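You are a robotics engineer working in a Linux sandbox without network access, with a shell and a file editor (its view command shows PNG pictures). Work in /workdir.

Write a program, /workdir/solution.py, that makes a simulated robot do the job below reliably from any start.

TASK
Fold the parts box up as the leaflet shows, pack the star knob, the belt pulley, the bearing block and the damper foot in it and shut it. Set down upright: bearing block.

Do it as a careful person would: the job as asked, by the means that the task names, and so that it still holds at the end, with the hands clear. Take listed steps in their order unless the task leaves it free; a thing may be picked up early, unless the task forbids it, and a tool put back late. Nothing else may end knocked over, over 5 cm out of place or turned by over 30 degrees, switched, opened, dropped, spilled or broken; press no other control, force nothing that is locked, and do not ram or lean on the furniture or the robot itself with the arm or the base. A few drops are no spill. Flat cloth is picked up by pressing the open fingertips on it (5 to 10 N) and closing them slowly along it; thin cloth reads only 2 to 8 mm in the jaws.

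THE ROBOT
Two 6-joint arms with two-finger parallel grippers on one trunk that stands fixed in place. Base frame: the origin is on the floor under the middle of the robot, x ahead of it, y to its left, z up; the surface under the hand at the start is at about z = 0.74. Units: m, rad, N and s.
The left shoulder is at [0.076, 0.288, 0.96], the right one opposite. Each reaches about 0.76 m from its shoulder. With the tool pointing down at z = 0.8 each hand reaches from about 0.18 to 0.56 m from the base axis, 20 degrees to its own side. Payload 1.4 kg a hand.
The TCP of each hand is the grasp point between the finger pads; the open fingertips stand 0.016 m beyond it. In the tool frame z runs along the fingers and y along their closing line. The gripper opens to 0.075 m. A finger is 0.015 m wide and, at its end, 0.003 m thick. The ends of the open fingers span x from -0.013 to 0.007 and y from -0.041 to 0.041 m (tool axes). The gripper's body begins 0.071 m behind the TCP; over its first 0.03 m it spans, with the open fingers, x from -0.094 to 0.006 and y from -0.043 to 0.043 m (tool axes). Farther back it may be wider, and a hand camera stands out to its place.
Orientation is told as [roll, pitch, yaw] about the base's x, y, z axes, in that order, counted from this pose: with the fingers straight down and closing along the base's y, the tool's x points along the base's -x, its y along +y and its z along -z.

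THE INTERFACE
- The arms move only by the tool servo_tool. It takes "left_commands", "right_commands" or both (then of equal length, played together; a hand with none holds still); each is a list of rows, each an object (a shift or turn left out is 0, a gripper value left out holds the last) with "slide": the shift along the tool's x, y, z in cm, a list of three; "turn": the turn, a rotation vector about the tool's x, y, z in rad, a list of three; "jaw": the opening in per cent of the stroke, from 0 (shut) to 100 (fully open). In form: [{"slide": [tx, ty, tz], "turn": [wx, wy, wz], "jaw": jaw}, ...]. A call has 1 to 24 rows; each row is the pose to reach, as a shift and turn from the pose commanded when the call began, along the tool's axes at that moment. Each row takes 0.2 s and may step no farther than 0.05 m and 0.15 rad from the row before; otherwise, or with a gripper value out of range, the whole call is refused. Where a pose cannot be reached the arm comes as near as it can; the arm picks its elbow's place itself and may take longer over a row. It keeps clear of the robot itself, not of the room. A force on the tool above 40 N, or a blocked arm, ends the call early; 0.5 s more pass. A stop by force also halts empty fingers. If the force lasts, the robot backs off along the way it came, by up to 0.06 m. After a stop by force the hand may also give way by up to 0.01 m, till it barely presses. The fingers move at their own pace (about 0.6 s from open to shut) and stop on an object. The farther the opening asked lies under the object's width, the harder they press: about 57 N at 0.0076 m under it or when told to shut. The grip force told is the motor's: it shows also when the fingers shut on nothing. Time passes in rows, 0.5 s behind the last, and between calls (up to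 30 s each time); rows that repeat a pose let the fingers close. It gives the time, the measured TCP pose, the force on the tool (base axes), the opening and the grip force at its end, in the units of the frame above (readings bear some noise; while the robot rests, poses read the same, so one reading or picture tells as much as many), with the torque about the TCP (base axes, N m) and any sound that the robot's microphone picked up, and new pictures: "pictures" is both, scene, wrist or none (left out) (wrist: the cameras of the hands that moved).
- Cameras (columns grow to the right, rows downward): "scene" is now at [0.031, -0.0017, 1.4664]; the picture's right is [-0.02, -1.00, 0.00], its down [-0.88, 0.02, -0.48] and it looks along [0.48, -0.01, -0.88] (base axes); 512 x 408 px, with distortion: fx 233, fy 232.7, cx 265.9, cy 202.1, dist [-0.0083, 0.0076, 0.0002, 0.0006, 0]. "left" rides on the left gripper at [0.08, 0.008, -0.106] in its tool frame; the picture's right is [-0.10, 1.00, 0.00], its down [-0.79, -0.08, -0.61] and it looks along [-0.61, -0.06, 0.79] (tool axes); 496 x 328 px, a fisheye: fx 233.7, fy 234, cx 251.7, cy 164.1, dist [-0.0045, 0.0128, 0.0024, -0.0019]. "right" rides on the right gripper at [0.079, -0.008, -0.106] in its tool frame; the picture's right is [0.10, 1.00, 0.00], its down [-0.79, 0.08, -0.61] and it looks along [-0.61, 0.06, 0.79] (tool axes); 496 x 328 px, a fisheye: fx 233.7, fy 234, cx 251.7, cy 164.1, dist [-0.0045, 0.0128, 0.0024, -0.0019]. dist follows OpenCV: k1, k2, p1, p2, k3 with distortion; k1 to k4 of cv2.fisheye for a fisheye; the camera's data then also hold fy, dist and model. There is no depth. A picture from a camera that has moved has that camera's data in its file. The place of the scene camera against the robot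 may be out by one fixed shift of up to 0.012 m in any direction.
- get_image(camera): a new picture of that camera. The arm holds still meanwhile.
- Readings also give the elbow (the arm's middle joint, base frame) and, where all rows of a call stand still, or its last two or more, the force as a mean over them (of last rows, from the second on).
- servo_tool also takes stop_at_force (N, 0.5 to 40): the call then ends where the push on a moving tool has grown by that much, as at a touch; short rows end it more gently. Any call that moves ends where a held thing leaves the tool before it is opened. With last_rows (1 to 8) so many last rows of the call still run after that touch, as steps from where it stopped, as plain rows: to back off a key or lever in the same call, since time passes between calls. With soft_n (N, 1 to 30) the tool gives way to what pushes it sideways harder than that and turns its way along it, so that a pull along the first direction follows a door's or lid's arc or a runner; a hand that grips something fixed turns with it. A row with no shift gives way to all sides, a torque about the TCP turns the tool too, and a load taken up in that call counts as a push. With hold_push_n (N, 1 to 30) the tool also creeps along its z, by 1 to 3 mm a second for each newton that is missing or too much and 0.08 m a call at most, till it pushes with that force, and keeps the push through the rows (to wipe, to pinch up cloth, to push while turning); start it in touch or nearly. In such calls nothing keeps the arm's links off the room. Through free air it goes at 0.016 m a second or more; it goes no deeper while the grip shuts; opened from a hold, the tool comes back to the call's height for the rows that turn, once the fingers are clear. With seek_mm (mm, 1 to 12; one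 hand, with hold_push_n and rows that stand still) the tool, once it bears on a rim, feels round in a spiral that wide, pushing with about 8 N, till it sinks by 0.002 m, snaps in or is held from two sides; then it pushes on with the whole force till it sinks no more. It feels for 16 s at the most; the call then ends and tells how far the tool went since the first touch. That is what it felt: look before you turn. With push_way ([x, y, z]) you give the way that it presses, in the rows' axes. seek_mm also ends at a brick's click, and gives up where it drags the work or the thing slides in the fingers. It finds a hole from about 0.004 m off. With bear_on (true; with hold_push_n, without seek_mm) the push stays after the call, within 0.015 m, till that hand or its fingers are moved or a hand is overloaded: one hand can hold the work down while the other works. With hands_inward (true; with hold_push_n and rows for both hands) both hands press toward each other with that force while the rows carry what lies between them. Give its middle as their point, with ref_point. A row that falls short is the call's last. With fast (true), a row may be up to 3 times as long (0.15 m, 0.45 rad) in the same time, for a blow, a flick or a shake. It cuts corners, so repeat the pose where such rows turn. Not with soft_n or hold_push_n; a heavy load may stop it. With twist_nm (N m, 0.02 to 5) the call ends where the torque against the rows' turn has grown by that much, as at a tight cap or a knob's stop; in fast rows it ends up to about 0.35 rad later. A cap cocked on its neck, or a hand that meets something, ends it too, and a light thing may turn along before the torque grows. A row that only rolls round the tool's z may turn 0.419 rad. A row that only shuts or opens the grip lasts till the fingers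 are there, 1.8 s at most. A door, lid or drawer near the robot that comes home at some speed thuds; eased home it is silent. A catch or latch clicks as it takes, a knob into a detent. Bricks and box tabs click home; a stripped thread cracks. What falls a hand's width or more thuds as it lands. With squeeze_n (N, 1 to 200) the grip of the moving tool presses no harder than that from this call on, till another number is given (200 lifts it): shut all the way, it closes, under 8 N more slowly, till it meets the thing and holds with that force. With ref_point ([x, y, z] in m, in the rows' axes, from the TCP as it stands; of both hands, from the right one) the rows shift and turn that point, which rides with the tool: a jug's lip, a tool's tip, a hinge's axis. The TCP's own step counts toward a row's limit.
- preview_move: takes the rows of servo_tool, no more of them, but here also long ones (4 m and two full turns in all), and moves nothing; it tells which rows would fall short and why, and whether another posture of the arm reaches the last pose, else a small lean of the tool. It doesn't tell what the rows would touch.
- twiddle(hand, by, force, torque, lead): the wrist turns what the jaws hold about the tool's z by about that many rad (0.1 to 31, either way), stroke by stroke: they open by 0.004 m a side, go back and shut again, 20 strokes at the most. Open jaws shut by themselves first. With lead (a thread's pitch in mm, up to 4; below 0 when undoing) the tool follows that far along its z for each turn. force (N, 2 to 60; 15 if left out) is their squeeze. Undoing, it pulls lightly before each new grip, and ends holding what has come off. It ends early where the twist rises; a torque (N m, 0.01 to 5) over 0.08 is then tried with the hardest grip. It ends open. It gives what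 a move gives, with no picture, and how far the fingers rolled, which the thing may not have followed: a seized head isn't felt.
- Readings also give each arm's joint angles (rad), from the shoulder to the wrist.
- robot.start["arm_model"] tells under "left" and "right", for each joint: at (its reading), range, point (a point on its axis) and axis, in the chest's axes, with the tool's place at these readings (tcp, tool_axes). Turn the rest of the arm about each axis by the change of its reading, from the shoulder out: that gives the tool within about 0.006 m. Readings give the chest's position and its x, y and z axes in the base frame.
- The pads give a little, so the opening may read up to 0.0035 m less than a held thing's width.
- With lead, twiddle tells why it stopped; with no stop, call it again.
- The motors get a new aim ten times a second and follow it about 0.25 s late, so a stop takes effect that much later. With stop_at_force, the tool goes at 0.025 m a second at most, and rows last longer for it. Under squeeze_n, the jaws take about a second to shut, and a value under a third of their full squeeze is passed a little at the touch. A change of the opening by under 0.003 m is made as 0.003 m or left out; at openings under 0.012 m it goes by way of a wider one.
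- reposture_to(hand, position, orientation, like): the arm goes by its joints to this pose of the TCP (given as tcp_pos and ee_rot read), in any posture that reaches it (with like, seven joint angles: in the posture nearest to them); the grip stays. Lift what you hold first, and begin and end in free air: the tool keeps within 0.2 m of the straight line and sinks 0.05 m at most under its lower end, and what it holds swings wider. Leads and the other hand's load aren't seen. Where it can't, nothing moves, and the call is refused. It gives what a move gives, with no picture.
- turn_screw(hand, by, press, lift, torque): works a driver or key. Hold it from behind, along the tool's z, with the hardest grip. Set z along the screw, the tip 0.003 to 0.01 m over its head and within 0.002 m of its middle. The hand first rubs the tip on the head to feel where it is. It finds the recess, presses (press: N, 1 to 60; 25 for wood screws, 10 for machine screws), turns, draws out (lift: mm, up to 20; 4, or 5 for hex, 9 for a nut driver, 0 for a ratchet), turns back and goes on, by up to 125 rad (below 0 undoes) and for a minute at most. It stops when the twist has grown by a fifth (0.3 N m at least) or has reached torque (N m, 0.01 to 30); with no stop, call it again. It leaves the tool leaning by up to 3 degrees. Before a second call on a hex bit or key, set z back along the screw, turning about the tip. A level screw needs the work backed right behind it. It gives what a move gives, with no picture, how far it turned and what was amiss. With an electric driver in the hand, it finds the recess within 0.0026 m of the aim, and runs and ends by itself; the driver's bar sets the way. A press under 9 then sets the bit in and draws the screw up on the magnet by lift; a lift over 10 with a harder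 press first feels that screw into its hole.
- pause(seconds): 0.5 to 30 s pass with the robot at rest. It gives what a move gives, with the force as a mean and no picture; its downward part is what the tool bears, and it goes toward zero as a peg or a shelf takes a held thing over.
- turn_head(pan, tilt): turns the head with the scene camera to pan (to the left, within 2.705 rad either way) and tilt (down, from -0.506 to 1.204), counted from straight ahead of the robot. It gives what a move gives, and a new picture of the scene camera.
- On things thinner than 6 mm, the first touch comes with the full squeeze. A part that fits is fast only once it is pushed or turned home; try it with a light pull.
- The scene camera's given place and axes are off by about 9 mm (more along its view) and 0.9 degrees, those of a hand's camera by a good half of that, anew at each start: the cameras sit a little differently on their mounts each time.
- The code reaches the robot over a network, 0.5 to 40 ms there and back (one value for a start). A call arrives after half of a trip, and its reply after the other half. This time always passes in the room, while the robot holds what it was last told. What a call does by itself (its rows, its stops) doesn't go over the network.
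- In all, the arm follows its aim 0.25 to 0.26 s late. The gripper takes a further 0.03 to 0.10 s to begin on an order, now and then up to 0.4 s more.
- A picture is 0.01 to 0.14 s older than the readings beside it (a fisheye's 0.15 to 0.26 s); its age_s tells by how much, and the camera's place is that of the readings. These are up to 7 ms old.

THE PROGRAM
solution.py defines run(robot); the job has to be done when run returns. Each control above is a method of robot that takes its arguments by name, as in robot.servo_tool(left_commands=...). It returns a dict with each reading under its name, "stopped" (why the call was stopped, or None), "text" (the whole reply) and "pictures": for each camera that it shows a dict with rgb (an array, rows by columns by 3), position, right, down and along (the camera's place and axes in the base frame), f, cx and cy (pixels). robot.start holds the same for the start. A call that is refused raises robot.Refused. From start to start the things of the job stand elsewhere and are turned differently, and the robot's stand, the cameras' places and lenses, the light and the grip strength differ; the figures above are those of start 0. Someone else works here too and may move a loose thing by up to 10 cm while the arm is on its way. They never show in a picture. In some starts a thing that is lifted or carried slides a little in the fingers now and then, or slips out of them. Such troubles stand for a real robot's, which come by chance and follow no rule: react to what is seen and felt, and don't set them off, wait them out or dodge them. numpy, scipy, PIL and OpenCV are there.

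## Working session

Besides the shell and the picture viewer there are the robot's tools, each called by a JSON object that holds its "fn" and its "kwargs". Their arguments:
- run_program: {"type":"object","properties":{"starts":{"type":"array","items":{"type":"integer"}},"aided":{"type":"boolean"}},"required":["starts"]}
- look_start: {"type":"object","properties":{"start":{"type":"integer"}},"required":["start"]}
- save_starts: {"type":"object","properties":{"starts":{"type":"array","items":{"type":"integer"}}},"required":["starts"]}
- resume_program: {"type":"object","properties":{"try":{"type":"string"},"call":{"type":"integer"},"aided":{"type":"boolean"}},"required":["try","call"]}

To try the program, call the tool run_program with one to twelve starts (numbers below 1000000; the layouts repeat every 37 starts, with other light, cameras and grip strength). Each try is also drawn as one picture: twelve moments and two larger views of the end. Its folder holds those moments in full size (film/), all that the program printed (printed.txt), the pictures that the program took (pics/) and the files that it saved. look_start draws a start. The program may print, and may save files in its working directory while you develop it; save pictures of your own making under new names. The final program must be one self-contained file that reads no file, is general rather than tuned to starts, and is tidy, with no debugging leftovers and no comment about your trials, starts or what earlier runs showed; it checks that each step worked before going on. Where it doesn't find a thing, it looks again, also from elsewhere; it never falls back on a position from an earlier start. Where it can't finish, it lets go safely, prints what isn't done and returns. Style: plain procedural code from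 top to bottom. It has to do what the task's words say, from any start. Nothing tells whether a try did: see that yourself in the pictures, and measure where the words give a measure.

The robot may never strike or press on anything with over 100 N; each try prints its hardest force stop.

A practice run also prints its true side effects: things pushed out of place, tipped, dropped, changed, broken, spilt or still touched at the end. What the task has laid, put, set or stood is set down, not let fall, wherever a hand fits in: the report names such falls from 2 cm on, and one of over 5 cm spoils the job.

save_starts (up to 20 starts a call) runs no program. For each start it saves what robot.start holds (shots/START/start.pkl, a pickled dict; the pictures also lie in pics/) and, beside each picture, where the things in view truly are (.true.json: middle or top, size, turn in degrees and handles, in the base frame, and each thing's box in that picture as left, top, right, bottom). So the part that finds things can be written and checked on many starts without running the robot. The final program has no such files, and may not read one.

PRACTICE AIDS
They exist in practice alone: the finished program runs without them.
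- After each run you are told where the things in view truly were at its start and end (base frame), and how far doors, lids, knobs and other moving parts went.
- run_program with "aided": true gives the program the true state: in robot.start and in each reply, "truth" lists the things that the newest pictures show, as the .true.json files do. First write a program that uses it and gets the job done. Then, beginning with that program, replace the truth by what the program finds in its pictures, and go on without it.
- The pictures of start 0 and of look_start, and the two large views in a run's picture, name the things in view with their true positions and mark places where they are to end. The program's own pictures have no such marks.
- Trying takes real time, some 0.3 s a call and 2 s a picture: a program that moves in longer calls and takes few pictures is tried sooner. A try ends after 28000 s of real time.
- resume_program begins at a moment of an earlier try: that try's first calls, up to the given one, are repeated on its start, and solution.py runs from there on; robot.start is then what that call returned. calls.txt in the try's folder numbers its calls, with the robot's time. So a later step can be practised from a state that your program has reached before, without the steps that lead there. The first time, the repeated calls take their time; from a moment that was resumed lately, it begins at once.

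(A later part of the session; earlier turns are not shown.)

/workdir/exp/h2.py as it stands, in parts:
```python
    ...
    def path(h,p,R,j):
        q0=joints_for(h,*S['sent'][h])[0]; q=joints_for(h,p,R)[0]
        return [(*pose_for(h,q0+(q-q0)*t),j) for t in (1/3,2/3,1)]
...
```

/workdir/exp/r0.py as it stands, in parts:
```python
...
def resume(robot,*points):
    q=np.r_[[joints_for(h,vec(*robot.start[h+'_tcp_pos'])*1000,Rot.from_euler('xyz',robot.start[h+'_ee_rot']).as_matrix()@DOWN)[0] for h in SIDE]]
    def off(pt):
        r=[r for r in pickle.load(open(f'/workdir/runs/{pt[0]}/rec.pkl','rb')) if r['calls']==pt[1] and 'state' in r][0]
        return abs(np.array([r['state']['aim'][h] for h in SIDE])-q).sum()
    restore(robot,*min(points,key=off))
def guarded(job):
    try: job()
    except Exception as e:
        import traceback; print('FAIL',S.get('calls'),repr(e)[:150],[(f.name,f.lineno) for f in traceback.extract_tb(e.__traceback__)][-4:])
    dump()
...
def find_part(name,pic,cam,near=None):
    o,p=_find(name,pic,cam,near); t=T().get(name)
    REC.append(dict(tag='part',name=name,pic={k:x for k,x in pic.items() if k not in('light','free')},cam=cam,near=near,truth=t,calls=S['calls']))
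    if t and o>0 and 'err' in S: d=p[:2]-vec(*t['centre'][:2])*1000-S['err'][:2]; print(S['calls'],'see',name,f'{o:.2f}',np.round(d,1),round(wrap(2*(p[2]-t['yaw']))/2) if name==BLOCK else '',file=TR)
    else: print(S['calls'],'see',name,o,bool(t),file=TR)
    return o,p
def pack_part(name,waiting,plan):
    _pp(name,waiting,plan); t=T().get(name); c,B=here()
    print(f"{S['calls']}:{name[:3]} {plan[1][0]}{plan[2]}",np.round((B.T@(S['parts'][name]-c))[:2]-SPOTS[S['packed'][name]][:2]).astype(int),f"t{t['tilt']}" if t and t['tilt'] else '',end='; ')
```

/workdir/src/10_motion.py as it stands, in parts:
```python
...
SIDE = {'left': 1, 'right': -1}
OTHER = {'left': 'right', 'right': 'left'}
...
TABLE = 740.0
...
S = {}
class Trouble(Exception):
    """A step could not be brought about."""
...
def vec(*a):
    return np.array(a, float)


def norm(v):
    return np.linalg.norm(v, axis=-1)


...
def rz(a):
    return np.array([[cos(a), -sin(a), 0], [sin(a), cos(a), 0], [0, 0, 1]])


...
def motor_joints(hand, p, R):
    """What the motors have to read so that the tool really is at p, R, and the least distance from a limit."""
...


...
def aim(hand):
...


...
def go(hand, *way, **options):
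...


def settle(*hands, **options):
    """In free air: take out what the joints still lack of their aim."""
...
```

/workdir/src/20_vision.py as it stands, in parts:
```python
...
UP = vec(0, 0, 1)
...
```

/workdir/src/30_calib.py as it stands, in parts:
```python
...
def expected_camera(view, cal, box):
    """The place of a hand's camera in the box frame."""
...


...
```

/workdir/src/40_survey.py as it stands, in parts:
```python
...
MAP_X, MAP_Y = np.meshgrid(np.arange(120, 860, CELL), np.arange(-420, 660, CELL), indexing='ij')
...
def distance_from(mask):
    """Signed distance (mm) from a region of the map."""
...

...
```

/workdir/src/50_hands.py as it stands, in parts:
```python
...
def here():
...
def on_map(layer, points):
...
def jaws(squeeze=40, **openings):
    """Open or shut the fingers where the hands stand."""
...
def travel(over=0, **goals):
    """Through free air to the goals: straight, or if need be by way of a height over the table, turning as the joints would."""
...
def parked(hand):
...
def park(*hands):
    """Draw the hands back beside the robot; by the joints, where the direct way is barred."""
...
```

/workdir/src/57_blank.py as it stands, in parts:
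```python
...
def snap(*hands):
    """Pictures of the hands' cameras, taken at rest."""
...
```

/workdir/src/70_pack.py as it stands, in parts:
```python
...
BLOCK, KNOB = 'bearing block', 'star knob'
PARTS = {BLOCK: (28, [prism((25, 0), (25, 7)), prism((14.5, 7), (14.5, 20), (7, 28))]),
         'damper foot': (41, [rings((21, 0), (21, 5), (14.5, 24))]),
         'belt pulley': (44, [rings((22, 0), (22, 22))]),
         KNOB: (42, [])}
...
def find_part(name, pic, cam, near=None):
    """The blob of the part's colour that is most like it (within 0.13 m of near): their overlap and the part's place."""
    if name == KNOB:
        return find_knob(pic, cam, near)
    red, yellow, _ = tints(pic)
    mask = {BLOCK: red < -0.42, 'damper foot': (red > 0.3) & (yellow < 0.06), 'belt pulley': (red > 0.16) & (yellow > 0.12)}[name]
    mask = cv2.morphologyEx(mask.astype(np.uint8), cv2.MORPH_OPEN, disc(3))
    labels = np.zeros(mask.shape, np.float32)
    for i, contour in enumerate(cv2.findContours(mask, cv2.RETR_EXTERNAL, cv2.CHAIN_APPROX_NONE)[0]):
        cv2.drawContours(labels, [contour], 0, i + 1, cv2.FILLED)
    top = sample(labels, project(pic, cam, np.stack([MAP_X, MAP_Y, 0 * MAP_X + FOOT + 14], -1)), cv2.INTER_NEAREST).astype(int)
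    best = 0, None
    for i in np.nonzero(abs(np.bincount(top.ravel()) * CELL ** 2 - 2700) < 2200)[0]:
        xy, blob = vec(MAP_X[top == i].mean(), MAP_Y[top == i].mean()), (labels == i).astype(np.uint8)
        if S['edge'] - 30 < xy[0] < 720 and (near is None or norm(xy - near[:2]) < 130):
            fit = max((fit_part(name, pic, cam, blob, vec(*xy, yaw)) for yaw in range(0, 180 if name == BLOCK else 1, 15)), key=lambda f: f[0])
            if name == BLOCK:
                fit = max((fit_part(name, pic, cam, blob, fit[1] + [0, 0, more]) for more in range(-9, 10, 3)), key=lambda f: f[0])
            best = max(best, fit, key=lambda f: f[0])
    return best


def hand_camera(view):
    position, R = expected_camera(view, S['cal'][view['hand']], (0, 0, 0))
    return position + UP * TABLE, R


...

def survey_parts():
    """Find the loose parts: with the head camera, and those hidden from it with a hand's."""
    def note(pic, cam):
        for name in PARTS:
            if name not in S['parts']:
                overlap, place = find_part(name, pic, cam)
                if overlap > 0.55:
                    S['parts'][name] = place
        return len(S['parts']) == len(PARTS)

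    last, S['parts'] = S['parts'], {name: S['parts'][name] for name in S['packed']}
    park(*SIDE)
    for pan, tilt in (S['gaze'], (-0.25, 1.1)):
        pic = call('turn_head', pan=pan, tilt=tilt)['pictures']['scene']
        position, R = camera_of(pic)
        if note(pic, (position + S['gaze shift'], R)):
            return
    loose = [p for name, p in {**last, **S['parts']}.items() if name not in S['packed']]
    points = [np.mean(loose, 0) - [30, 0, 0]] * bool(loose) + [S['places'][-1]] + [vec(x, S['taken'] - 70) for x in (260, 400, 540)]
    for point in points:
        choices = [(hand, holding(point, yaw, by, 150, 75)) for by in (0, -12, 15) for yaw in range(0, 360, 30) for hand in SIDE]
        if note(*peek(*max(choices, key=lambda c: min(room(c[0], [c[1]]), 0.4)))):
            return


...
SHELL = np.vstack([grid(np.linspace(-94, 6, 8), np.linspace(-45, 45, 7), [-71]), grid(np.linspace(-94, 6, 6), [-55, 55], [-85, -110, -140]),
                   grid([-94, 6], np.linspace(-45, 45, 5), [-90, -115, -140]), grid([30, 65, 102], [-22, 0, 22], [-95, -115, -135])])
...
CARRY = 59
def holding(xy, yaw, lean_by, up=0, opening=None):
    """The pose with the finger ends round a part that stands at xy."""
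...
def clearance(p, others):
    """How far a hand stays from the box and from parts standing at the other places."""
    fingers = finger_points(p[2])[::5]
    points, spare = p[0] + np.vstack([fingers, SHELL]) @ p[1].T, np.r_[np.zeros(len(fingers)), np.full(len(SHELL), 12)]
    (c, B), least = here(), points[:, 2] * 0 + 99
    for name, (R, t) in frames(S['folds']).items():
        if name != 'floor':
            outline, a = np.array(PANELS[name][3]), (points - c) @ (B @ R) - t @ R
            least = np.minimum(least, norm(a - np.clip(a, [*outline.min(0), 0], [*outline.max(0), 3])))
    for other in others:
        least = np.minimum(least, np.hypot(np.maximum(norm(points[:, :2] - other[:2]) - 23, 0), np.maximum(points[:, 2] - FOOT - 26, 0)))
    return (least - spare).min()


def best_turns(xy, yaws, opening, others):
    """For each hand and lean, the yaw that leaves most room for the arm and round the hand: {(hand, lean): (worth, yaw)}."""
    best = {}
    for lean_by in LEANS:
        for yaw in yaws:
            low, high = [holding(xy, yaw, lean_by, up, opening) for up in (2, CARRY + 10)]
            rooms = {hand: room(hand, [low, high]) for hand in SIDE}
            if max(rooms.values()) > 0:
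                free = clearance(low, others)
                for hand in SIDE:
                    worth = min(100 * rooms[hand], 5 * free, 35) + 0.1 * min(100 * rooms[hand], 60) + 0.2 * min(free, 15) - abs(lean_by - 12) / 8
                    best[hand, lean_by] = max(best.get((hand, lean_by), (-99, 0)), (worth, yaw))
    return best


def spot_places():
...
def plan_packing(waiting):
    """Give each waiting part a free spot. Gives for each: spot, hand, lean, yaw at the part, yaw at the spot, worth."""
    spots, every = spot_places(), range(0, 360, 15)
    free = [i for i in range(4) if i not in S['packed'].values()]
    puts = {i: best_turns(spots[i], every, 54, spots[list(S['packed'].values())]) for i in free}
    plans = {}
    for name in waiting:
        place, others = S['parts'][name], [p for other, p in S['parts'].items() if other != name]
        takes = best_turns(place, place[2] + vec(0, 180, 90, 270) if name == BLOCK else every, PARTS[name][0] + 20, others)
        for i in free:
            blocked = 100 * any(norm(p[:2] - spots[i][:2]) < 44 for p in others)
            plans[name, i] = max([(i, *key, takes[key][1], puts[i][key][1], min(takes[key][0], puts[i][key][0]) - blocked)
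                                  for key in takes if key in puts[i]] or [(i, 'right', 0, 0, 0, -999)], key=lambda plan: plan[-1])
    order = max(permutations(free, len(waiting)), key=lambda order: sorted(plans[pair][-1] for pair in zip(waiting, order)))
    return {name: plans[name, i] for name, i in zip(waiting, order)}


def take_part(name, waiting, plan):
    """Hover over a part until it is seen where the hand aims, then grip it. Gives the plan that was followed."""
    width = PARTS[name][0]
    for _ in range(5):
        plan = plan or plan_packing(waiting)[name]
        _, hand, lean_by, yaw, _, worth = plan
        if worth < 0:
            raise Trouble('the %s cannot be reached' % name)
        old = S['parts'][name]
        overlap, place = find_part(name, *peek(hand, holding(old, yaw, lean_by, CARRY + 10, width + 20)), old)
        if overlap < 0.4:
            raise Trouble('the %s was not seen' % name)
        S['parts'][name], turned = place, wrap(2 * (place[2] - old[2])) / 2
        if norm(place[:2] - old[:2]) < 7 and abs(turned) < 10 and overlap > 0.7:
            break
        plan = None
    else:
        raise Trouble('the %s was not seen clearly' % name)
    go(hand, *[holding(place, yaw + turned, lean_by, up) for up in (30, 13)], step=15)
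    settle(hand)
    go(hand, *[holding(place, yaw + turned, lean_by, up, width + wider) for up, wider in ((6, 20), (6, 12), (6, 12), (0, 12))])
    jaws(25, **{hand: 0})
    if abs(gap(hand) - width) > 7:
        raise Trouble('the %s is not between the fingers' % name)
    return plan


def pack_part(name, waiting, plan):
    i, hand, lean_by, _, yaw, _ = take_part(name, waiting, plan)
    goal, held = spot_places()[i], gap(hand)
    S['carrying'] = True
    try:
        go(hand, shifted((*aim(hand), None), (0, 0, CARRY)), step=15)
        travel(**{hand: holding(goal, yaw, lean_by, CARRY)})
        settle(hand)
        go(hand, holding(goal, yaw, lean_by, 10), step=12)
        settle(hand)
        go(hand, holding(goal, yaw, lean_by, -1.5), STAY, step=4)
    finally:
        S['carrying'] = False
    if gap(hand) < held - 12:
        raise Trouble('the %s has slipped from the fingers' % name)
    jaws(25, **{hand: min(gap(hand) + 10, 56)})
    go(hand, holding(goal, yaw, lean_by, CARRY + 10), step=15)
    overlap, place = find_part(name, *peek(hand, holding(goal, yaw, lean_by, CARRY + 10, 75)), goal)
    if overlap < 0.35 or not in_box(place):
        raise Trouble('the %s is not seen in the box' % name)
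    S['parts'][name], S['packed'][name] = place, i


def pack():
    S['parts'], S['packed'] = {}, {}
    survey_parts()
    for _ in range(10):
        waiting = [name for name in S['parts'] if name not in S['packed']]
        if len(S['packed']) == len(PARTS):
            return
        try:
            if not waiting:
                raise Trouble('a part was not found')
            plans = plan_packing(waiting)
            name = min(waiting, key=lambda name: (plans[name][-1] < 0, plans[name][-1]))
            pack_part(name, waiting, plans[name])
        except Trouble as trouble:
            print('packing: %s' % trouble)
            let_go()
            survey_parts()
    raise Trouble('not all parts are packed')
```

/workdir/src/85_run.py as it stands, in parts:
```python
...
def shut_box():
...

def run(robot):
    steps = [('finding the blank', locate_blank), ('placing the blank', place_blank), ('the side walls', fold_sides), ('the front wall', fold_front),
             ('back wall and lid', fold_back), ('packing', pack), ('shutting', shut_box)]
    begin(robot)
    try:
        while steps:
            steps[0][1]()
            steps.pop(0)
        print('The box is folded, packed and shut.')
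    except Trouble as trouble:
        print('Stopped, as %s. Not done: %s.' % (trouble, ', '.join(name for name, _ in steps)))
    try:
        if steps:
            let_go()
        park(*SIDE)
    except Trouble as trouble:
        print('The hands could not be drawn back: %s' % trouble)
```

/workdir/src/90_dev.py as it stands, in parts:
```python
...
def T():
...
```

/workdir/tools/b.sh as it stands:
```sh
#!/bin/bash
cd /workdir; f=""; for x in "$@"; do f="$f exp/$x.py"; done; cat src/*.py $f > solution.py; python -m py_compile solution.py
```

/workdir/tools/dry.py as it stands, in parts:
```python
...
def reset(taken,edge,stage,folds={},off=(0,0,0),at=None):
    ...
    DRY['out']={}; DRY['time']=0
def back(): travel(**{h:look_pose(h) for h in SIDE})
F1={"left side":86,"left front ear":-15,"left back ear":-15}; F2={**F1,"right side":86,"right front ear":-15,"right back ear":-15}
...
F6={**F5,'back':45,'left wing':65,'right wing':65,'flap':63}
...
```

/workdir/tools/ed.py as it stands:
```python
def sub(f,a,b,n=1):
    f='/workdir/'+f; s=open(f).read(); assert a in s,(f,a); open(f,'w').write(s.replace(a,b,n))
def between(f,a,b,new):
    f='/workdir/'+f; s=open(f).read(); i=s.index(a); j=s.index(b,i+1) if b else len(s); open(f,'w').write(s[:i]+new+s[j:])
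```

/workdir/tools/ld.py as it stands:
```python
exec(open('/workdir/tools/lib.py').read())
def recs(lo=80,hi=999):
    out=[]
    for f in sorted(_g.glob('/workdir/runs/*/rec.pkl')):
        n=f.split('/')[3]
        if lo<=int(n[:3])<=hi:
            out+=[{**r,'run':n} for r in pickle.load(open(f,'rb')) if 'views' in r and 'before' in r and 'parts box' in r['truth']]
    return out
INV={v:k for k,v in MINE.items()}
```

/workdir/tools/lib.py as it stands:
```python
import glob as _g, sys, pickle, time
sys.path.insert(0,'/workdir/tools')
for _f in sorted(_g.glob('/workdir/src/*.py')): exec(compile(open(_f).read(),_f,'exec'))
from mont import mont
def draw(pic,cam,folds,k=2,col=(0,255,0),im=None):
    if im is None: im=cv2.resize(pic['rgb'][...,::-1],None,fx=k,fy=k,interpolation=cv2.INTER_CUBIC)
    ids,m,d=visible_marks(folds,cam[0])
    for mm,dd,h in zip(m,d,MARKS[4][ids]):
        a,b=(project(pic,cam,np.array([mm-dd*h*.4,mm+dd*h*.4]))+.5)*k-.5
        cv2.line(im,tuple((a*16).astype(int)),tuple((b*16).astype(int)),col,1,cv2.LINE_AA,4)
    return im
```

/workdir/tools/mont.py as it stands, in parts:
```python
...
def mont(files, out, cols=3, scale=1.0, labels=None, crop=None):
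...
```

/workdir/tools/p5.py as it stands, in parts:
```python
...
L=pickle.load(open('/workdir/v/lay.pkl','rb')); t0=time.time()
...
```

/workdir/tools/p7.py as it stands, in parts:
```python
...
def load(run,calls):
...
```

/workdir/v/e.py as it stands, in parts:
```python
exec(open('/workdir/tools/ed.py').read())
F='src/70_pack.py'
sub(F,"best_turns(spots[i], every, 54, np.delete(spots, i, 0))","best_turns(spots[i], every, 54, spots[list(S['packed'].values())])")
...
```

View /workdir/v/a.png

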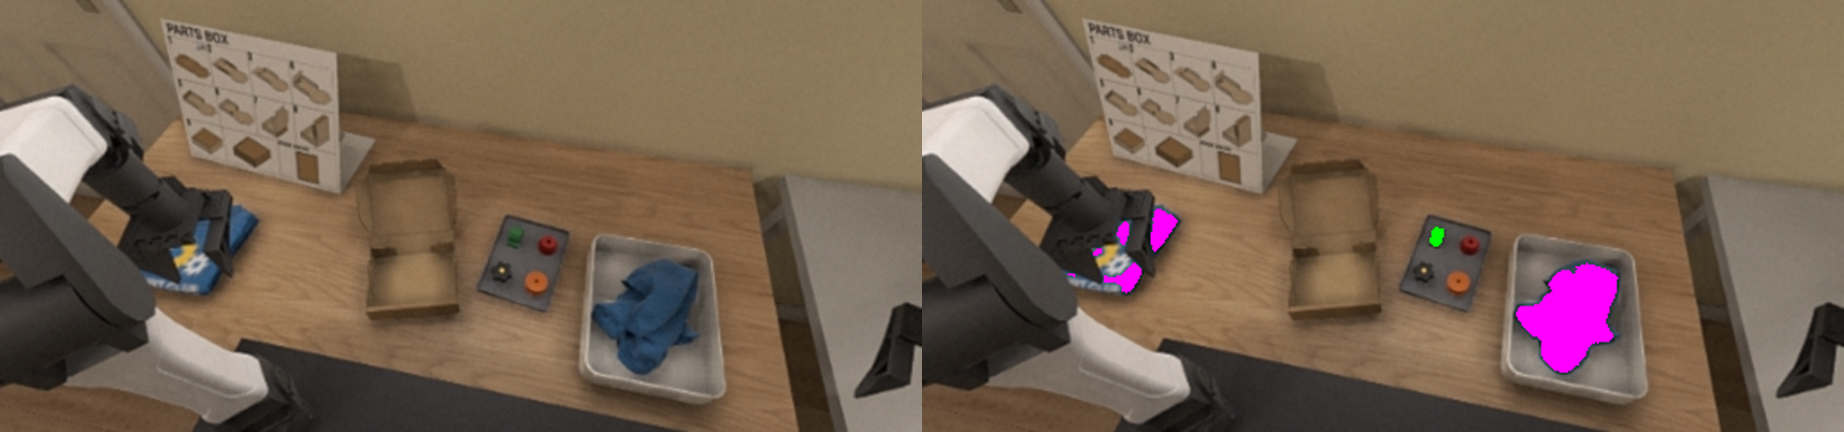

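```bash
cd /workdir && python - <<'E'
exec(open('/workdir/tools/ed.py').read())
sub('src/70_pack.py',"{BLOCK: red < -0.42, 'damper foot': (red > 0.3) & (yellow < 0.06), 'belt pulley': (red > 0.16) & (yellow > 0.12)}[name]","{BLOCK: (red < -0.42) & (yellow > -0.25), 'damper foot': (red > 0.3) & (yellow < 0.06), 'belt pulley': (red > 0.16) & (yellow > 0.12)}[name]")
open('exp/s6.py','w').write('''def run(robot):
    from PIL import Image
    r=robot.turn_head(pan=-0.5,tilt=1.1); Image.fromarray(r['pictures']['scene']['rgb']).save('a.png')
    r=robot.get_image(camera='right'); Image.fromarray(r['pictures']['right']['rgb']).save('b.png')
''')
E
tools/b.sh s6; grep -c . runs/105_start75/calls.txt; grep "take_part:20" runs/105_start75/trace.txt | cut -c1-70
```

```text
417
262 take_part:20 R[252,-117,13] e1,-9,18 F0,2,13 g55    STOP stopped i
278 take_part:20 R[247,-84,13] e-1,-1,14 F1,-1,15 g56    STOP stopped 
294 take_part:20 R[245,-84,13] e0,2,15 F0,0,4 g60    STOP stopped in r
310 take_part:20 R[246,-84,13] e-1,-4,9 F-1,-7,38 g56     
327 take_part:20 R[246,-83,13] e0,1,14 F0,-1,3 g56    STOP stopped in 
343 take_part:20 R[246,-83,13] e0,1,14 F-1,-3,13 g56    STOP stopped i
359 take_part:20 R[247,-83,13] e0,-1,13 F0,-1,16 g57    STOP stopped i
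375 take_part:20 R[246,-83,13] e-1,0,14 F1,-3,14 g56    STOP stopped i
391 take_part:20 R[246,-83,13] e-1,0,14 F1,-1,14 g56    STOP stopped i
407 take_part:20 R[247,-83,13] e-1,1,14 F1,-3,13 g56    STOP stopped i
```

{"fn": "resume_program", "kwargs": {"try": "105_start75", "call": 278}}

```text
start 75: the program ran to its end; ended at 694 s after 2 calls; force stops 2, the hardest at 50 N; side effects: shirt basket is still touched; picture: runs/106_start75/film.png
truly, at the start (base frame, m): parts box middle [0.495, 0.146, 0.741], turned 1.0 degrees; star knob middle [0.307, -0.128, 0.756], turned -88.0 degrees; parts box inside top [0.495, 0.147, 0.743], turned 1.0 degrees; belt pulley middle [0.31, -0.2, 0.755], turned -88.0 degrees; bearing block middle [0.405, -0.124, 0.758], turned 2.0 degrees; damper foot middle [0.408, -0.196, 0.756], turned -88.0 degrees; order tray middle [0.359, -0.162, 0.747], turned -88.0 degrees; parts box left front ear middle [0.389, 0.049, 0.741], turned to -0.0 degrees (shut 90.0, open 0.0); parts box left side middle [0.387, 0.144, 0.741], turned to 0.0 degrees (shut 90.0, open 0.0); blue t-shirt middle [0.438, -0.399, 0.777], its own corners (two of the hem, then the upper outer ends) [[0.414, -0.428, 0.745], [0.425, -0.369, 0.745], [0.408, -0.31, 0.745], [0.484, -0.445, 0.745]], the middle of its top edge [0.452, -0.372, 0.804], 19% lying open; shirt basket middle [0.43, -0.39, 0.77], turned -90.0 degrees; parts box left back ear middle [0.386, 0.237, 0.741], turned to 0.0 degrees (shut 90.0, open 0.0); parts box inner wall middle [0.498, 0.003, 0.741], turned to 0.0 degrees (shut 90.0, open 0.0); parts box front wall middle [0.497, 0.052, 0.741], turned to -0.0 degrees (shut 90.0, open 0.0); parts box wall top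 middle [0.497, 0.028, 0.741], turned to -0.0 degrees (shut 90.0, open 0.0); parts box back wall middle [0.494, 0.239, 0.741], turned to -0.0 degrees (shut 90.0, open 0.0)
truly, at the end (base frame, m): parts box middle [0.361, 0.075, 0.741], turned -77.0 degrees; star knob middle [0.307, -0.128, 0.756], turned -88.0 degrees; parts box inside top [0.363, 0.075, 0.743], turned -77.0 degrees; belt pulley middle [0.338, -0.188, 0.755], turned -87.0 degrees; bearing block middle [0.405, -0.124, 0.758], turned 2.0 degrees; damper foot middle [0.408, -0.196, 0.756], turned -88.0 degrees; order tray middle [0.359, -0.162, 0.747], turned -88.0 degrees; parts box right side middle [0.381, -0.01, 0.763], turned to 89.7 degrees (shut 90.0, open 0.0); parts box right front ear middle [0.308, 0.001, 0.763], turned to 89.5 degrees (shut 90.0, open 0.0); shirt basket middle [0.429, -0.39, 0.77], turned -90.0 degrees; blue t-shirt middle [0.437, -0.399, 0.777], its own corners (two of the hem, then the upper outer ends) [[0.413, -0.428, 0.745], [0.424, -0.369, 0.745], [0.407, -0.31, 0.745], [0.483, -0.445, 0.745]], the middle of its top edge [0.451, -0.372, 0.804], 19% lying open; parts box right back ear middle [0.443, 0.03, 0.763], turned to 85.2 degrees (shut 90.0, open 0.0); parts box wall top middle [0.294, 0.059, 0.784], turned to 90.7 degrees (shut 90.0, open 0.0); parts box front wall middle [0.291, 0.059, 0.763], turned to 89.3 degrees (shut 90.0, open 0.0); parts box inner wall middle [0.298, 0.06, 0.763], turned to 88.3 degrees (shut 90.0, open 0.0); folded blue t-shirt middle [0.405, 0.545, 0.771], turned -89.0 degrees
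truly, parts that move: parts box left front ear turns from 90 (shut) to 0 (open) degrees: -0 at the start, -29.8 to 145.8 on the way, 89.6 at the end; parts box left side turns from 90 (shut) to 0 (open) degrees: 0 at the start, 0 to 147 on the way, 91.5 at the end; parts box left back ear turns from 90 (shut) to 0 (open) degrees: 0 at the start, -29.7 to 150.8 on the way, 88.6 at the end; parts box inner wall turns from 90 (shut) to 0 (open) degrees: 0 at the start, 0 to 108.6 on the way, 88.3 at the end; parts box front wall turns from 90 (shut) to 0 (open) degrees: -0 at the start, -0 to 90.7 on the way, 89.3 at the end; parts box wall top turns from 90 (shut) to 0 (open) degrees: -0 at the start, -0 to 97.6 on the way, 90.7 at the end; parts box back wall turns from 90 (shut) to 0 (open) degrees: -0 at the start, -0.9 to 79 on the way, 38.9 at the end; parts box left lid wing turns from 90 (shut) to 0 (open) degrees: 0 at the start, 0 to 111.1 on the way, 60.9 at the end
```

```bash
cd /workdir; ls runs/106_start75 runs/106_start75/film; python - <<'E'
import sys; sys.path.insert(0,'tools')
import cv2
from mont import mont
a=cv2.imread('runs/106_start75/a.png'); b=cv2.imread('runs/106_start75/b.png')
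mont([a[70:330,100:420],b[40:300,90:410]],'/workdir/v/a.png',2,2.4,['',''])
E
```

```text
runs/106_start75:
a.png
b.png
calls.txt
film
film.png
pics
printed.txt
solution.py

runs/106_start75/film:
00_0s.png
01_30s.png
02_70s.png
03_100s.png
04_133s.png
05_169s.png
06_235s.png
07_294s.png
08_376s.png
09_470s.png
10_645s.png
11_694s.png
```

View /workdir/v/a.png

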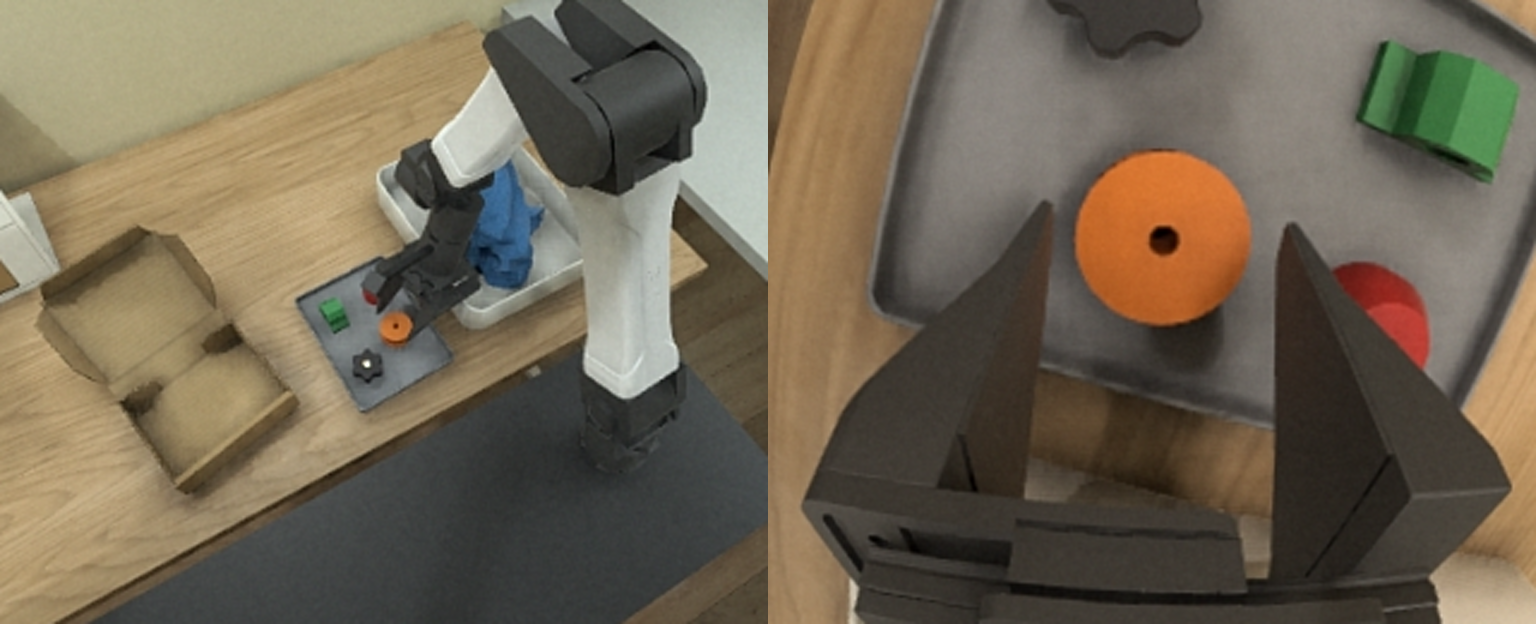

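```bash
cd /workdir && cat tools/p6.py | head -40; python - <<'E'
exec(open('/workdir/tools/p7.py').read().split("if __name__")[0])
R=load('105_start74',233); c,B=here()
t={r['name']:r['truth'] for r in R if r['tag']=='part' and r['calls']<=311 and r['truth']}
P={n:vec(*(vec(*t[n]['centre'][:2])*1000+S['err'][:2]),t[n]['yaw']) for n in PARTS}
for n in P: print(n,(B.T@(P[n]-c))[:2],t[n]['yaw'],t[n]['centre'][2])
sp=spot_places(); packed=[int(norm(sp[:,:2]-P[n][:2]).argmin()) for n in('belt pulley','star knob')]
b=best_turns(sp[0],range(0,360,15),54,sp[packed]); print(b['right',36]); p=holding(sp[0],b['right',36][1],36,8,29)
pts=(p[0]+SHELL@p[1].T-c)@B; print(pts[np.argsort(pts[:,2])[:12]]); print(np.degrees(motor_joints('right',*p[:2])[0]))
E
```

```text
exec(open('/workdir/tools/p5.py').read().split('for s in range')[0])
for s in range(37):
    l=L[s]; out=[]; t=l['T'].get('order tray'); ym=max(l['T'][n]['centre'][1] for n in PARTS)*1000+52
    for off in ((0,0,0),(20,30,0),(0,30,10),(30,-20,5)):
        reset(ym,l['edge'],'wings',F6,off); S['packed']={}
        S['parts']={n:vec(*vec(*l['T'][n]['centre'][:2])*1000,l['T'][n]['yaw']) for n in PARTS}
        P=plan_packing(list(PARTS)); n=min(P,key=lambda n:P[n][-1]); out.append(f'{n[:3]}{P[n][1][0]}{P[n][2]}={P[n][-1]:.0f}')
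        if P[n][-1]>=25: break
    if len(out)>1: print(s,*out,end='; ')
bearing block [-45.2  36.9] -58.0 0.757
damper foot [302.6  -2.1] -101.0 0.756
belt pulley [-38.6 -26. ] -54.0 0.754
star knob [ 42.  -27.5] -56.0 0.755
(np.float64(38.19322371049554), 30)
[[   2.9 -111.9   50.2]
 [ -18.1 -118.5   50.2]
 [  23.9 -105.2   50.2]
 [   6.4 -123.1   66.4]
 [  27.4 -116.4   66.4]
 [ -14.5 -129.7   66.4]
 [  14.8  -76.7   72. ]
 [  -6.1  -83.3   72. ]
 [ -27.1  -90.    72. ]
 [  30.9 -127.7   82.6]
 [ -11.  -140.9   82.6]
 [  10.  -134.3   82.6]]
[ 56.   47.5  89.9   7.3 103.3  18.9]
```

```bash
cd /workdir && python - <<'E'
exec(open('/workdir/tools/ed.py').read())
sub('src/70_pack.py','''    """How far a hand stays from the box and from parts standing at the other places."""''','''    """How far a hand stays from the box, from parts standing at the other places and from the things beside the tray."""''')
sub('src/70_pack.py','''    (c, B), least = here(), points[:, 2] * 0 + 99
''','''    on_tray = 70 - norm(points[:, None, :2] - np.array(S['tray'])[:, :2]).min(1)
    (c, B), least = here(), np.max([points[:, 2] - TABLE - 65, on_map(S['clear'], points[None])[0], on_tray * 9], 0)
''')
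sub('src/70_pack.py',"abs(lean_by - 12) / 8","abs(lean_by - 12) / 6")
sub('src/70_pack.py',"""                    S['parts'][name] = place
""","""                    S['parts'][name] = place
                    S['tray'].append(place)
""")
sub('src/70_pack.py',"""    S['parts'], S['packed'] = {}, {}
""","""    S.update(parts={}, packed={}, tray=[], tried=[])
""")
sub('src/70_pack.py',"""            blocked = 100 * any(norm(p[:2] - spots[i][:2]) < 44 for p in others)
            plans[name, i] = max([(i, *key, takes[key][1], puts[i][key][1], min(takes[key][0], puts[i][key][0]) - blocked)
                                  for key in takes if key in puts[i]] or [(i, 'right', 0, 0, 0, -999)], key=lambda plan: plan[-1])
""","""            blocked = 100 * any(norm(p[:2] - spots[i][:2]) < 44 for p in others)
            worths = {key: min(takes[key][0], puts[i][key][0]) * 0.7 ** S['tried'].count((name, *key)) - blocked for key in takes if key in puts[i]}
            plans[name, i] = max([(i, *key, takes[key][1], puts[i][key][1], worth) for key, worth in worths.items()] or [(i, 'right', 0, 0, 0, -999)],
                                 key=lambda plan: plan[-1])
""")
sub('src/70_pack.py',"""    go(hand, *[holding(place, yaw + turned, lean_by, up) for up in (30, 13)], step=15)
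    settle(hand)
    go(hand, *[holding(place, yaw + turned, lean_by, up, width + wider) for up, wider in ((6, 20), (6, 12), (6, 12), (0, 12))])
""","""    S['tried'].append((name, hand, lean_by))
    go(hand, *[holding(place, yaw + turned, lean_by, up) for up in (30, 16)], step=15)
    settle(hand)
    go(hand, *[holding(place, yaw + turned, lean_by, up, width + wider) for up, wider in ((6, 20), (6, 12), (6, 12), (0, 12))], stop_at_force=16)
""")
open('tools/p6.py','w').write('''exec(open('/workdir/tools/p5.py').read().split('for s in range')[0])
def rect(t):
    d=(np.stack([MAP_X,MAP_Y],-1)-vec(*t['centre'][:2])*1000)@rz(t['yaw'])[:2,:2]
    return (abs(d)<vec(*t['size'][:2])*500+5).all(-1)
for s in range(37):
    l=L[s]; out=[]; ym=max(l['T'][n]['centre'][1] for n in PARTS)*1000+52
    for off in ((0,0,0),(20,30,0),(0,30,10),(30,-20,5)):
        reset(ym,l['edge'],'wings',F6,off); S['packed']={}; S['tried']=[]
        S['clear']=distance_from((rect(l['T']['order tray'])|rect(l['T']['shirt basket'])).astype(np.uint8))
        S['parts']={n:vec(*vec(*l['T'][n]['centre'][:2])*1000,l['T'][n]['yaw']) for n in PARTS}; S['tray']=list(S['parts'].values())
        P=plan_packing(list(PARTS)); n=min(P,key=lambda n:P[n][-1]); out.append(f'{n[:3]}{P[n][1][0]}{P[n][2]}={P[n][-1]:.0f}')
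        if P[n][-1]>=25: break
    if len(out)>1: print(s,*out,end='; ')
''')
sub('exp/r0.py',"def pack_part(name,waiting,plan):","""_tp=take_part
def take_part(name,waiting,plan):
    try: return _tp(name,waiting,plan)
    finally: print(S['calls'],'plan',name,plan and np.round(vec(*plan[2:])),S['tried'][-1:],file=TR)
def pack_part(name,waiting,plan):""")
E
time python tools/p6.py; cat > tools/p8.py <<'E'
exec(open('/workdir/tools/ld.py').read())
import collections
E=collections.defaultdict(list)
for f in sorted(_g.glob('/workdir/runs/*/rec.pkl')):
    if int(f.split('/')[3][:3])<int(sys.argv[1]): continue
    R=pickle.load(open(f,'rb')); st=[r['state'] for r in R if 'state' in r]
    S['edge']=st[-1]['edge'] if st else 200
    for r in R:
        if r['tag']=='part' and r['truth'] and r['name'] in sys.argv[2:]:
            o,p=find_part(r['name'],r['pic'],r['cam'],r['near']); d=norm(p[:2]-vec(*r['truth']['centre'][:2])*1000) if o>0 else -1
            E[r['name'],r['near'] is None].append(o)
            if o<.62 or d>25: print(f.split('/')[3],r['calls'],r['name'],f'{o:.2f} {d:.0f}',end='; ')
for k,v in E.items(): print('\n',k,len(v),np.percentile(v,[0,10,50])*100)
E
python tools/p8.py 97 'bearing block'
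```

```text
097_start59 250 bearing block 0.58 8; 100_start39 249 bearing block 0.61 16; 102_start53 235 bearing block 0.55 6; 102_start53 236 bearing block 0.50 12; 102_start53 248 bearing block 0.55 6; 102_start53 257 bearing block 0.57 6; 102_start53 266 bearing block 0.56 6; 102_start53 275 bearing block 0.57 6; 102_start53 284 bearing block 0.57 6; 102_start53 293 bearing block 0.55 5; 102_start53 302 bearing block 0.55 6; 102_start53 311 bearing block 0.56 6; 102_start53 320 bearing block 0.56 6; 102_start53 329 bearing block 0.56 6; 104_start53 274 bearing block 0.55 6; 104_start53 275 bearing block 0.52 11; 105_start79 288 bearing block 0.00 -1; 105_start79 297 bearing block 0.00 -1; 105_start79 303 bearing block 0.62 9; 105_start79 306 bearing block 0.00 -1; 105_start79 312 bearing block 0.61 9; 105_start79 315 bearing block 0.00 -1; 105_start79 324 bearing block 0.00 -1; 105_start79 333 bearing block 0.00 -1; 105_start79 339 bearing block 0.61 9; 105_start79 342 bearing block 0.00 -1; 105_start79 348 bearing block 0.61 9; 105_start79 351 bearing block 0.00 -1; 105_start79 357 bearing block 0.59 10; 
 ('bearing block', True) 46 [49.5 55.3 63.2]

 ('bearing block', False) 37 [ 0.   0.  95.4]Traceback (most recent call last):
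  File "/workdir/tools/p6.py", line 8, in <module>
    reset(ym,l['edge'],'wings',F6,off); S['packed']={}; S['tried']=[]
    ~~~~~^^^^^^^^^^^^^^^^^^^^^^^^^^^^^
  File "<string>", line 68, in reset
TypeError: look_pose() missing 1 required positional argument: 'sight'

real	0m0.484s
user	0m0.631s
sys	0m0.044s
```

```bash
cd /workdir; grep -n "look_pose" tools/dry.py tools/p5.py | cut -c1-200; sed -i "s/look_pose(h)/look_pose(h,'body')/" tools/dry.py; sed -i 's/if overlap > 0.55:/if overlap > (0.55 if name == KNOB else 0.45):/' src/70_pack.py; time python tools/p6.py
```

```text
tools/dry.py:68:        p=(at or look_pose)(h); rest_at(h,joints_for(h,*p[:2])[0]); S['jaw'][h]=75; DRY['now'][h]=(p[0],p[1],75,NO_LOAD)
tools/dry.py:70:def back(): travel(**{h:look_pose(h) for h in SIDE})Traceback (most recent call last):
  File "/workdir/tools/p6.py", line 8, in <module>
    reset(ym,l['edge'],'wings',F6,off); S['packed']={}; S['tried']=[]
    ~~~~~^^^^^^^^^^^^^^^^^^^^^^^^^^^^^
  File "<string>", line 68, in reset
TypeError: look_pose() missing 1 required positional argument: 'sight'

real	0m0.409s
user	0m0.532s
sys	0m0.053s
```

```bash
cd /workdir && sed -i "s/(at or look_pose)(h)/at(h) if at else look_pose(h,'body')/" tools/dry.py; time python tools/p6.py
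```

```text
Traceback (most recent call last):
  File "/workdir/tools/p6.py", line 9, in <module>
    S['clear']=distance_from((rect(l['T']['order tray'])|rect(l['T']['shirt basket'])).astype(np.uint8))
                                                              ~~~~~~^^^^^^^^^^^^^^^^
KeyError: 'shirt basket'

real	0m0.390s
user	0m0.572s
sys	0m0.024s
```

```bash
cd /workdir && sed -i "s/rect(l\['T'\]\['shirt basket'\])/rect(l['T'].get('shirt basket') or {'centre':[l['T']['order tray']['centre'][0],l['T']['order tray']['centre'][1]-.26],'yaw':90,'size':[.29,.3]})/; s/d=(np.stack(\[MAP_X,MAP_Y\],-1)-vec(\*t\['centre'\]\[:2\])\*1000)@rz(t\['yaw'\])\[:2,:2\]/d=(np.stack([MAP_X,MAP_Y],-1)-vec(*t['centre'][:2])*1000)@rz(t['yaw']+90)[:2,:2]/" tools/p6.py; python - <<'E'
exec(open('/workdir/tools/p5.py').read().split('for s in range')[0])
for s in (0,1,5): print({k:(L[s]['T'][k]['centre'],L[s]['T'][k]['size'],L[s]['T'][k]['yaw']) for k in('order tray','shirt basket') if k in L[s]['T']})
E
time python tools/p6.py
```

```text
{'order tray': ([0.392, -0.176, 0.747], [0.15, 0.2, 0.014], -101.0)}
{'order tray': ([0.359, -0.162, 0.747], [0.15, 0.2, 0.014], -88.0)}
{'shirt basket': ([0.38, -0.24, 0.77], [0.23, 0.29, 0.06], -90.0)}
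2 star-12=19 bell-12=18 bell-12=18 star-12=19; Traceback (most recent call last):
  File "/workdir/tools/p6.py", line 9, in <module>
    S['clear']=distance_from((rect(l['T']['order tray'])|rect(l['T'].get('shirt basket') or {'centre':[l['T']['order tray']['centre'][0],l['T']['order tray']['centre'][1]-.26],'yaw':90,'size':[.29,.3]})).astype(np.uint8))
                                   ~~~~~~^^^^^^^^^^^^^^
KeyError: 'order tray'

real	0m9.394s
user	0m9.567s
sys	0m0.032s
```

```bash
cd /workdir && python - <<'E'
exec(open('/workdir/tools/ed.py').read())
sub('tools/p6.py',"rz(t['yaw']+90)","rz(t['yaw'])")
between('tools/p6.py',"        S['clear']=","        S['parts']=","""        m=np.mean([l['T'][n]['centre'] for n in PARTS],0)
        S['clear']=distance_from((rect({'centre':m,'yaw':l['T'][KNOB]['yaw'],'size':[.15,.2]})|rect(l['T'].get('shirt basket') or {'centre':m-[0,.225,0],'yaw':90,'size':[.23,.4]})).astype(np.uint8))
""")
E
time python tools/p6.py; cat > exp/s5.py <<'E'
def run(robot):
    def job():
        resume(robot,('105_start75',251),('105_start79',241)); pack(); shut_box(); park(*SIDE)
    guarded(job)
E
tools/b.sh r0 s5
```

```text
2 belr-20=22 bell-12=18 belr-12=19 belr-20=19; 6 bear36=18 bear36=18 bear36=18 bear36=18; 16 bear-20=9 bear-20=9 bear-20=9 bear-20=9; 26 beal36=21 beal36=21 bear36=22 bear36=27; 33 bear28=24 bear28=24 bear28=24 bear28=24; 
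real	1m13.393s
user	1m13.467s
sys	0m0.108s
```

{"fn": "resume_program", "kwargs": {"try": "105_start75", "call": 251, "aided": true}}

```text
start 75: the program ran to its end; ended at 922 s after 150 calls; force stops 0; side effects: none; picture: runs/107_start75/film.png
truly, at the start (base frame, m): parts box middle [0.495, 0.146, 0.741], turned 1.0 degrees; star knob middle [0.307, -0.128, 0.756], turned -88.0 degrees; parts box inside top [0.495, 0.147, 0.743], turned 1.0 degrees; belt pulley middle [0.31, -0.2, 0.755], turned -88.0 degrees; bearing block middle [0.405, -0.124, 0.758], turned 2.0 degrees; damper foot middle [0.408, -0.196, 0.756], turned -88.0 degrees; order tray middle [0.359, -0.162, 0.747], turned -88.0 degrees; parts box left front ear middle [0.389, 0.049, 0.741], turned to -0.0 degrees (shut 90.0, open 0.0); parts box left side middle [0.387, 0.144, 0.741], turned to 0.0 degrees (shut 90.0, open 0.0); blue t-shirt middle [0.438, -0.399, 0.777], its own corners (two of the hem, then the upper outer ends) [[0.414, -0.428, 0.745], [0.425, -0.369, 0.745], [0.408, -0.31, 0.745], [0.484, -0.445, 0.745]], the middle of its top edge [0.452, -0.372, 0.804], 19% lying open; shirt basket middle [0.43, -0.39, 0.77], turned -90.0 degrees; parts box left back ear middle [0.386, 0.237, 0.741], turned to 0.0 degrees (shut 90.0, open 0.0); parts box inner wall middle [0.498, 0.003, 0.741], turned to 0.0 degrees (shut 90.0, open 0.0); parts box front wall middle [0.497, 0.052, 0.741], turned to -0.0 degrees (shut 90.0, open 0.0); parts box wall top middle [0.497, 0.028, 0.741], turned to -0.0 degrees (shut 90.0, open 0.0); parts box back wall middle [0.494, 0.239, 0.741], turned to -0.0 degrees (shut 90.0, open 0.0)
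truly, at the end (base frame, m): parts box inside top [0.387, 0.075, 0.743], turned -87.0 degrees; folded blue t-shirt middle [0.405, 0.545, 0.771], turned -89.0 degrees; blue t-shirt middle [0.438, -0.399, 0.777], its own corners (two of the hem, then the upper outer ends) [[0.414, -0.428, 0.745], [0.425, -0.369, 0.745], [0.408, -0.31, 0.745], [0.484, -0.445, 0.745]], the middle of its top edge [0.452, -0.372, 0.804], 19% lying open; folded blue t-shirt middle [0.415, 0.549, 0.75], turned -91.0 degrees; shirt basket middle [0.43, -0.39, 0.77], turned -90.0 degrees; order tray middle [0.359, -0.162, 0.747], turned -88.0 degrees; parts box left side middle [0.381, 0.161, 0.763], turned to 90.0 degrees (shut 90.0, open 0.0); parts box left lid wing middle [0.384, 0.157, 0.766], turned to 87.5 degrees (shut 90.0, open 0.0)
truly, parts that move: parts box left front ear turns from 90 (shut) to 0 (open) degrees: -0 at the start, -29.8 to 145.8 on the way, 89.5 at the end; parts box left side turns from 90 (shut) to 0 (open) degrees: 0 at the start, 0 to 147 on the way, 90 at the end; parts box left back ear turns from 90 (shut) to 0 (open) degrees: 0 at the start, -29.7 to 150.8 on the way, 89.8 at the end; parts box inner wall turns from 90 (shut) to 0 (open) degrees: 0 at the start, 0 to 108.6 on the way, 90.4 at the end; parts box front wall turns from 90 (shut) to 0 (open) degrees: -0 at the start, -0 to 90.7 on the way, 89.3 at the end; parts box wall top turns from 90 (shut) to 0 (open) degrees: -0 at the start, -0 to 97.6 on the way, 88.7 at the end; parts box back wall turns from 90 (shut) to 0 (open) degrees: -0 at the start, -0.9 to 90.6 on the way, 90.4 at the end; parts box left lid wing turns from 90 (shut) to 0 (open) degrees: 0 at the start, 0 to 111.1 on the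 way, 87.5 at the end
packing: the belt pulley is not between the fingers
290:sta r-20 [1 1] ; 311:bel r0 [ 1 -1] ; 332:bea r36 [-2  1] ; 353:dam r28 [1 6] ; 357:; 369:; 400:RBE90 BW90 LID92 LW88 RW88(93) FL89;
```

```bash
cd /workdir && python - <<'E'
exec(open('/workdir/tools/ed.py').read())
between('src/70_pack.py','def hand_camera(','def survey_parts','''def hand_picture(hand):
    """A picture of the hand's camera, and that camera's place in the base frame."""
    settle(hand)
    view, = snap(hand)
    position, R = expected_camera(view, S['cal'][hand], (0, 0, 0))
    return view['pic'], (position + UP * TABLE, R)


def peek(hand, p):
    """The same from a given pose, with the other hand out of the way."""
    if norm(aim(OTHER[hand])[0] - parked(OTHER[hand])[0]) > 30:
        park(OTHER[hand])
    travel(110, **{hand: p})
    return hand_picture(hand)


''')
sub('src/70_pack.py',"""    S['tried'].append((name, hand, lean_by))
    go(hand, *[holding(place, yaw + turned, lean_by, up) for up in (30, 16)], step=15)
    settle(hand)
""","""    go(hand, *[holding(place, yaw + turned, lean_by, up) for up in (40, 23)], step=15)
    overlap, seen = find_part(name, *hand_picture(hand), place)
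    if overlap > 0.5 and norm(seen[:2] - place[:2]) > 8:
        raise Trouble('the %s has moved' % name)
    S['tried'].append((name, hand, lean_by))
""")
sub('src/70_pack.py',"""    overlap, place = find_part(name, *peek(hand, holding(goal, yaw, lean_by, CARRY + 10, 75)), goal)
""","""    jaws(**{hand: 75})
    overlap, place = find_part(name, *hand_picture(hand), goal)
""")
E
tools/b.sh r0 r1
```

```text
(no output)
```

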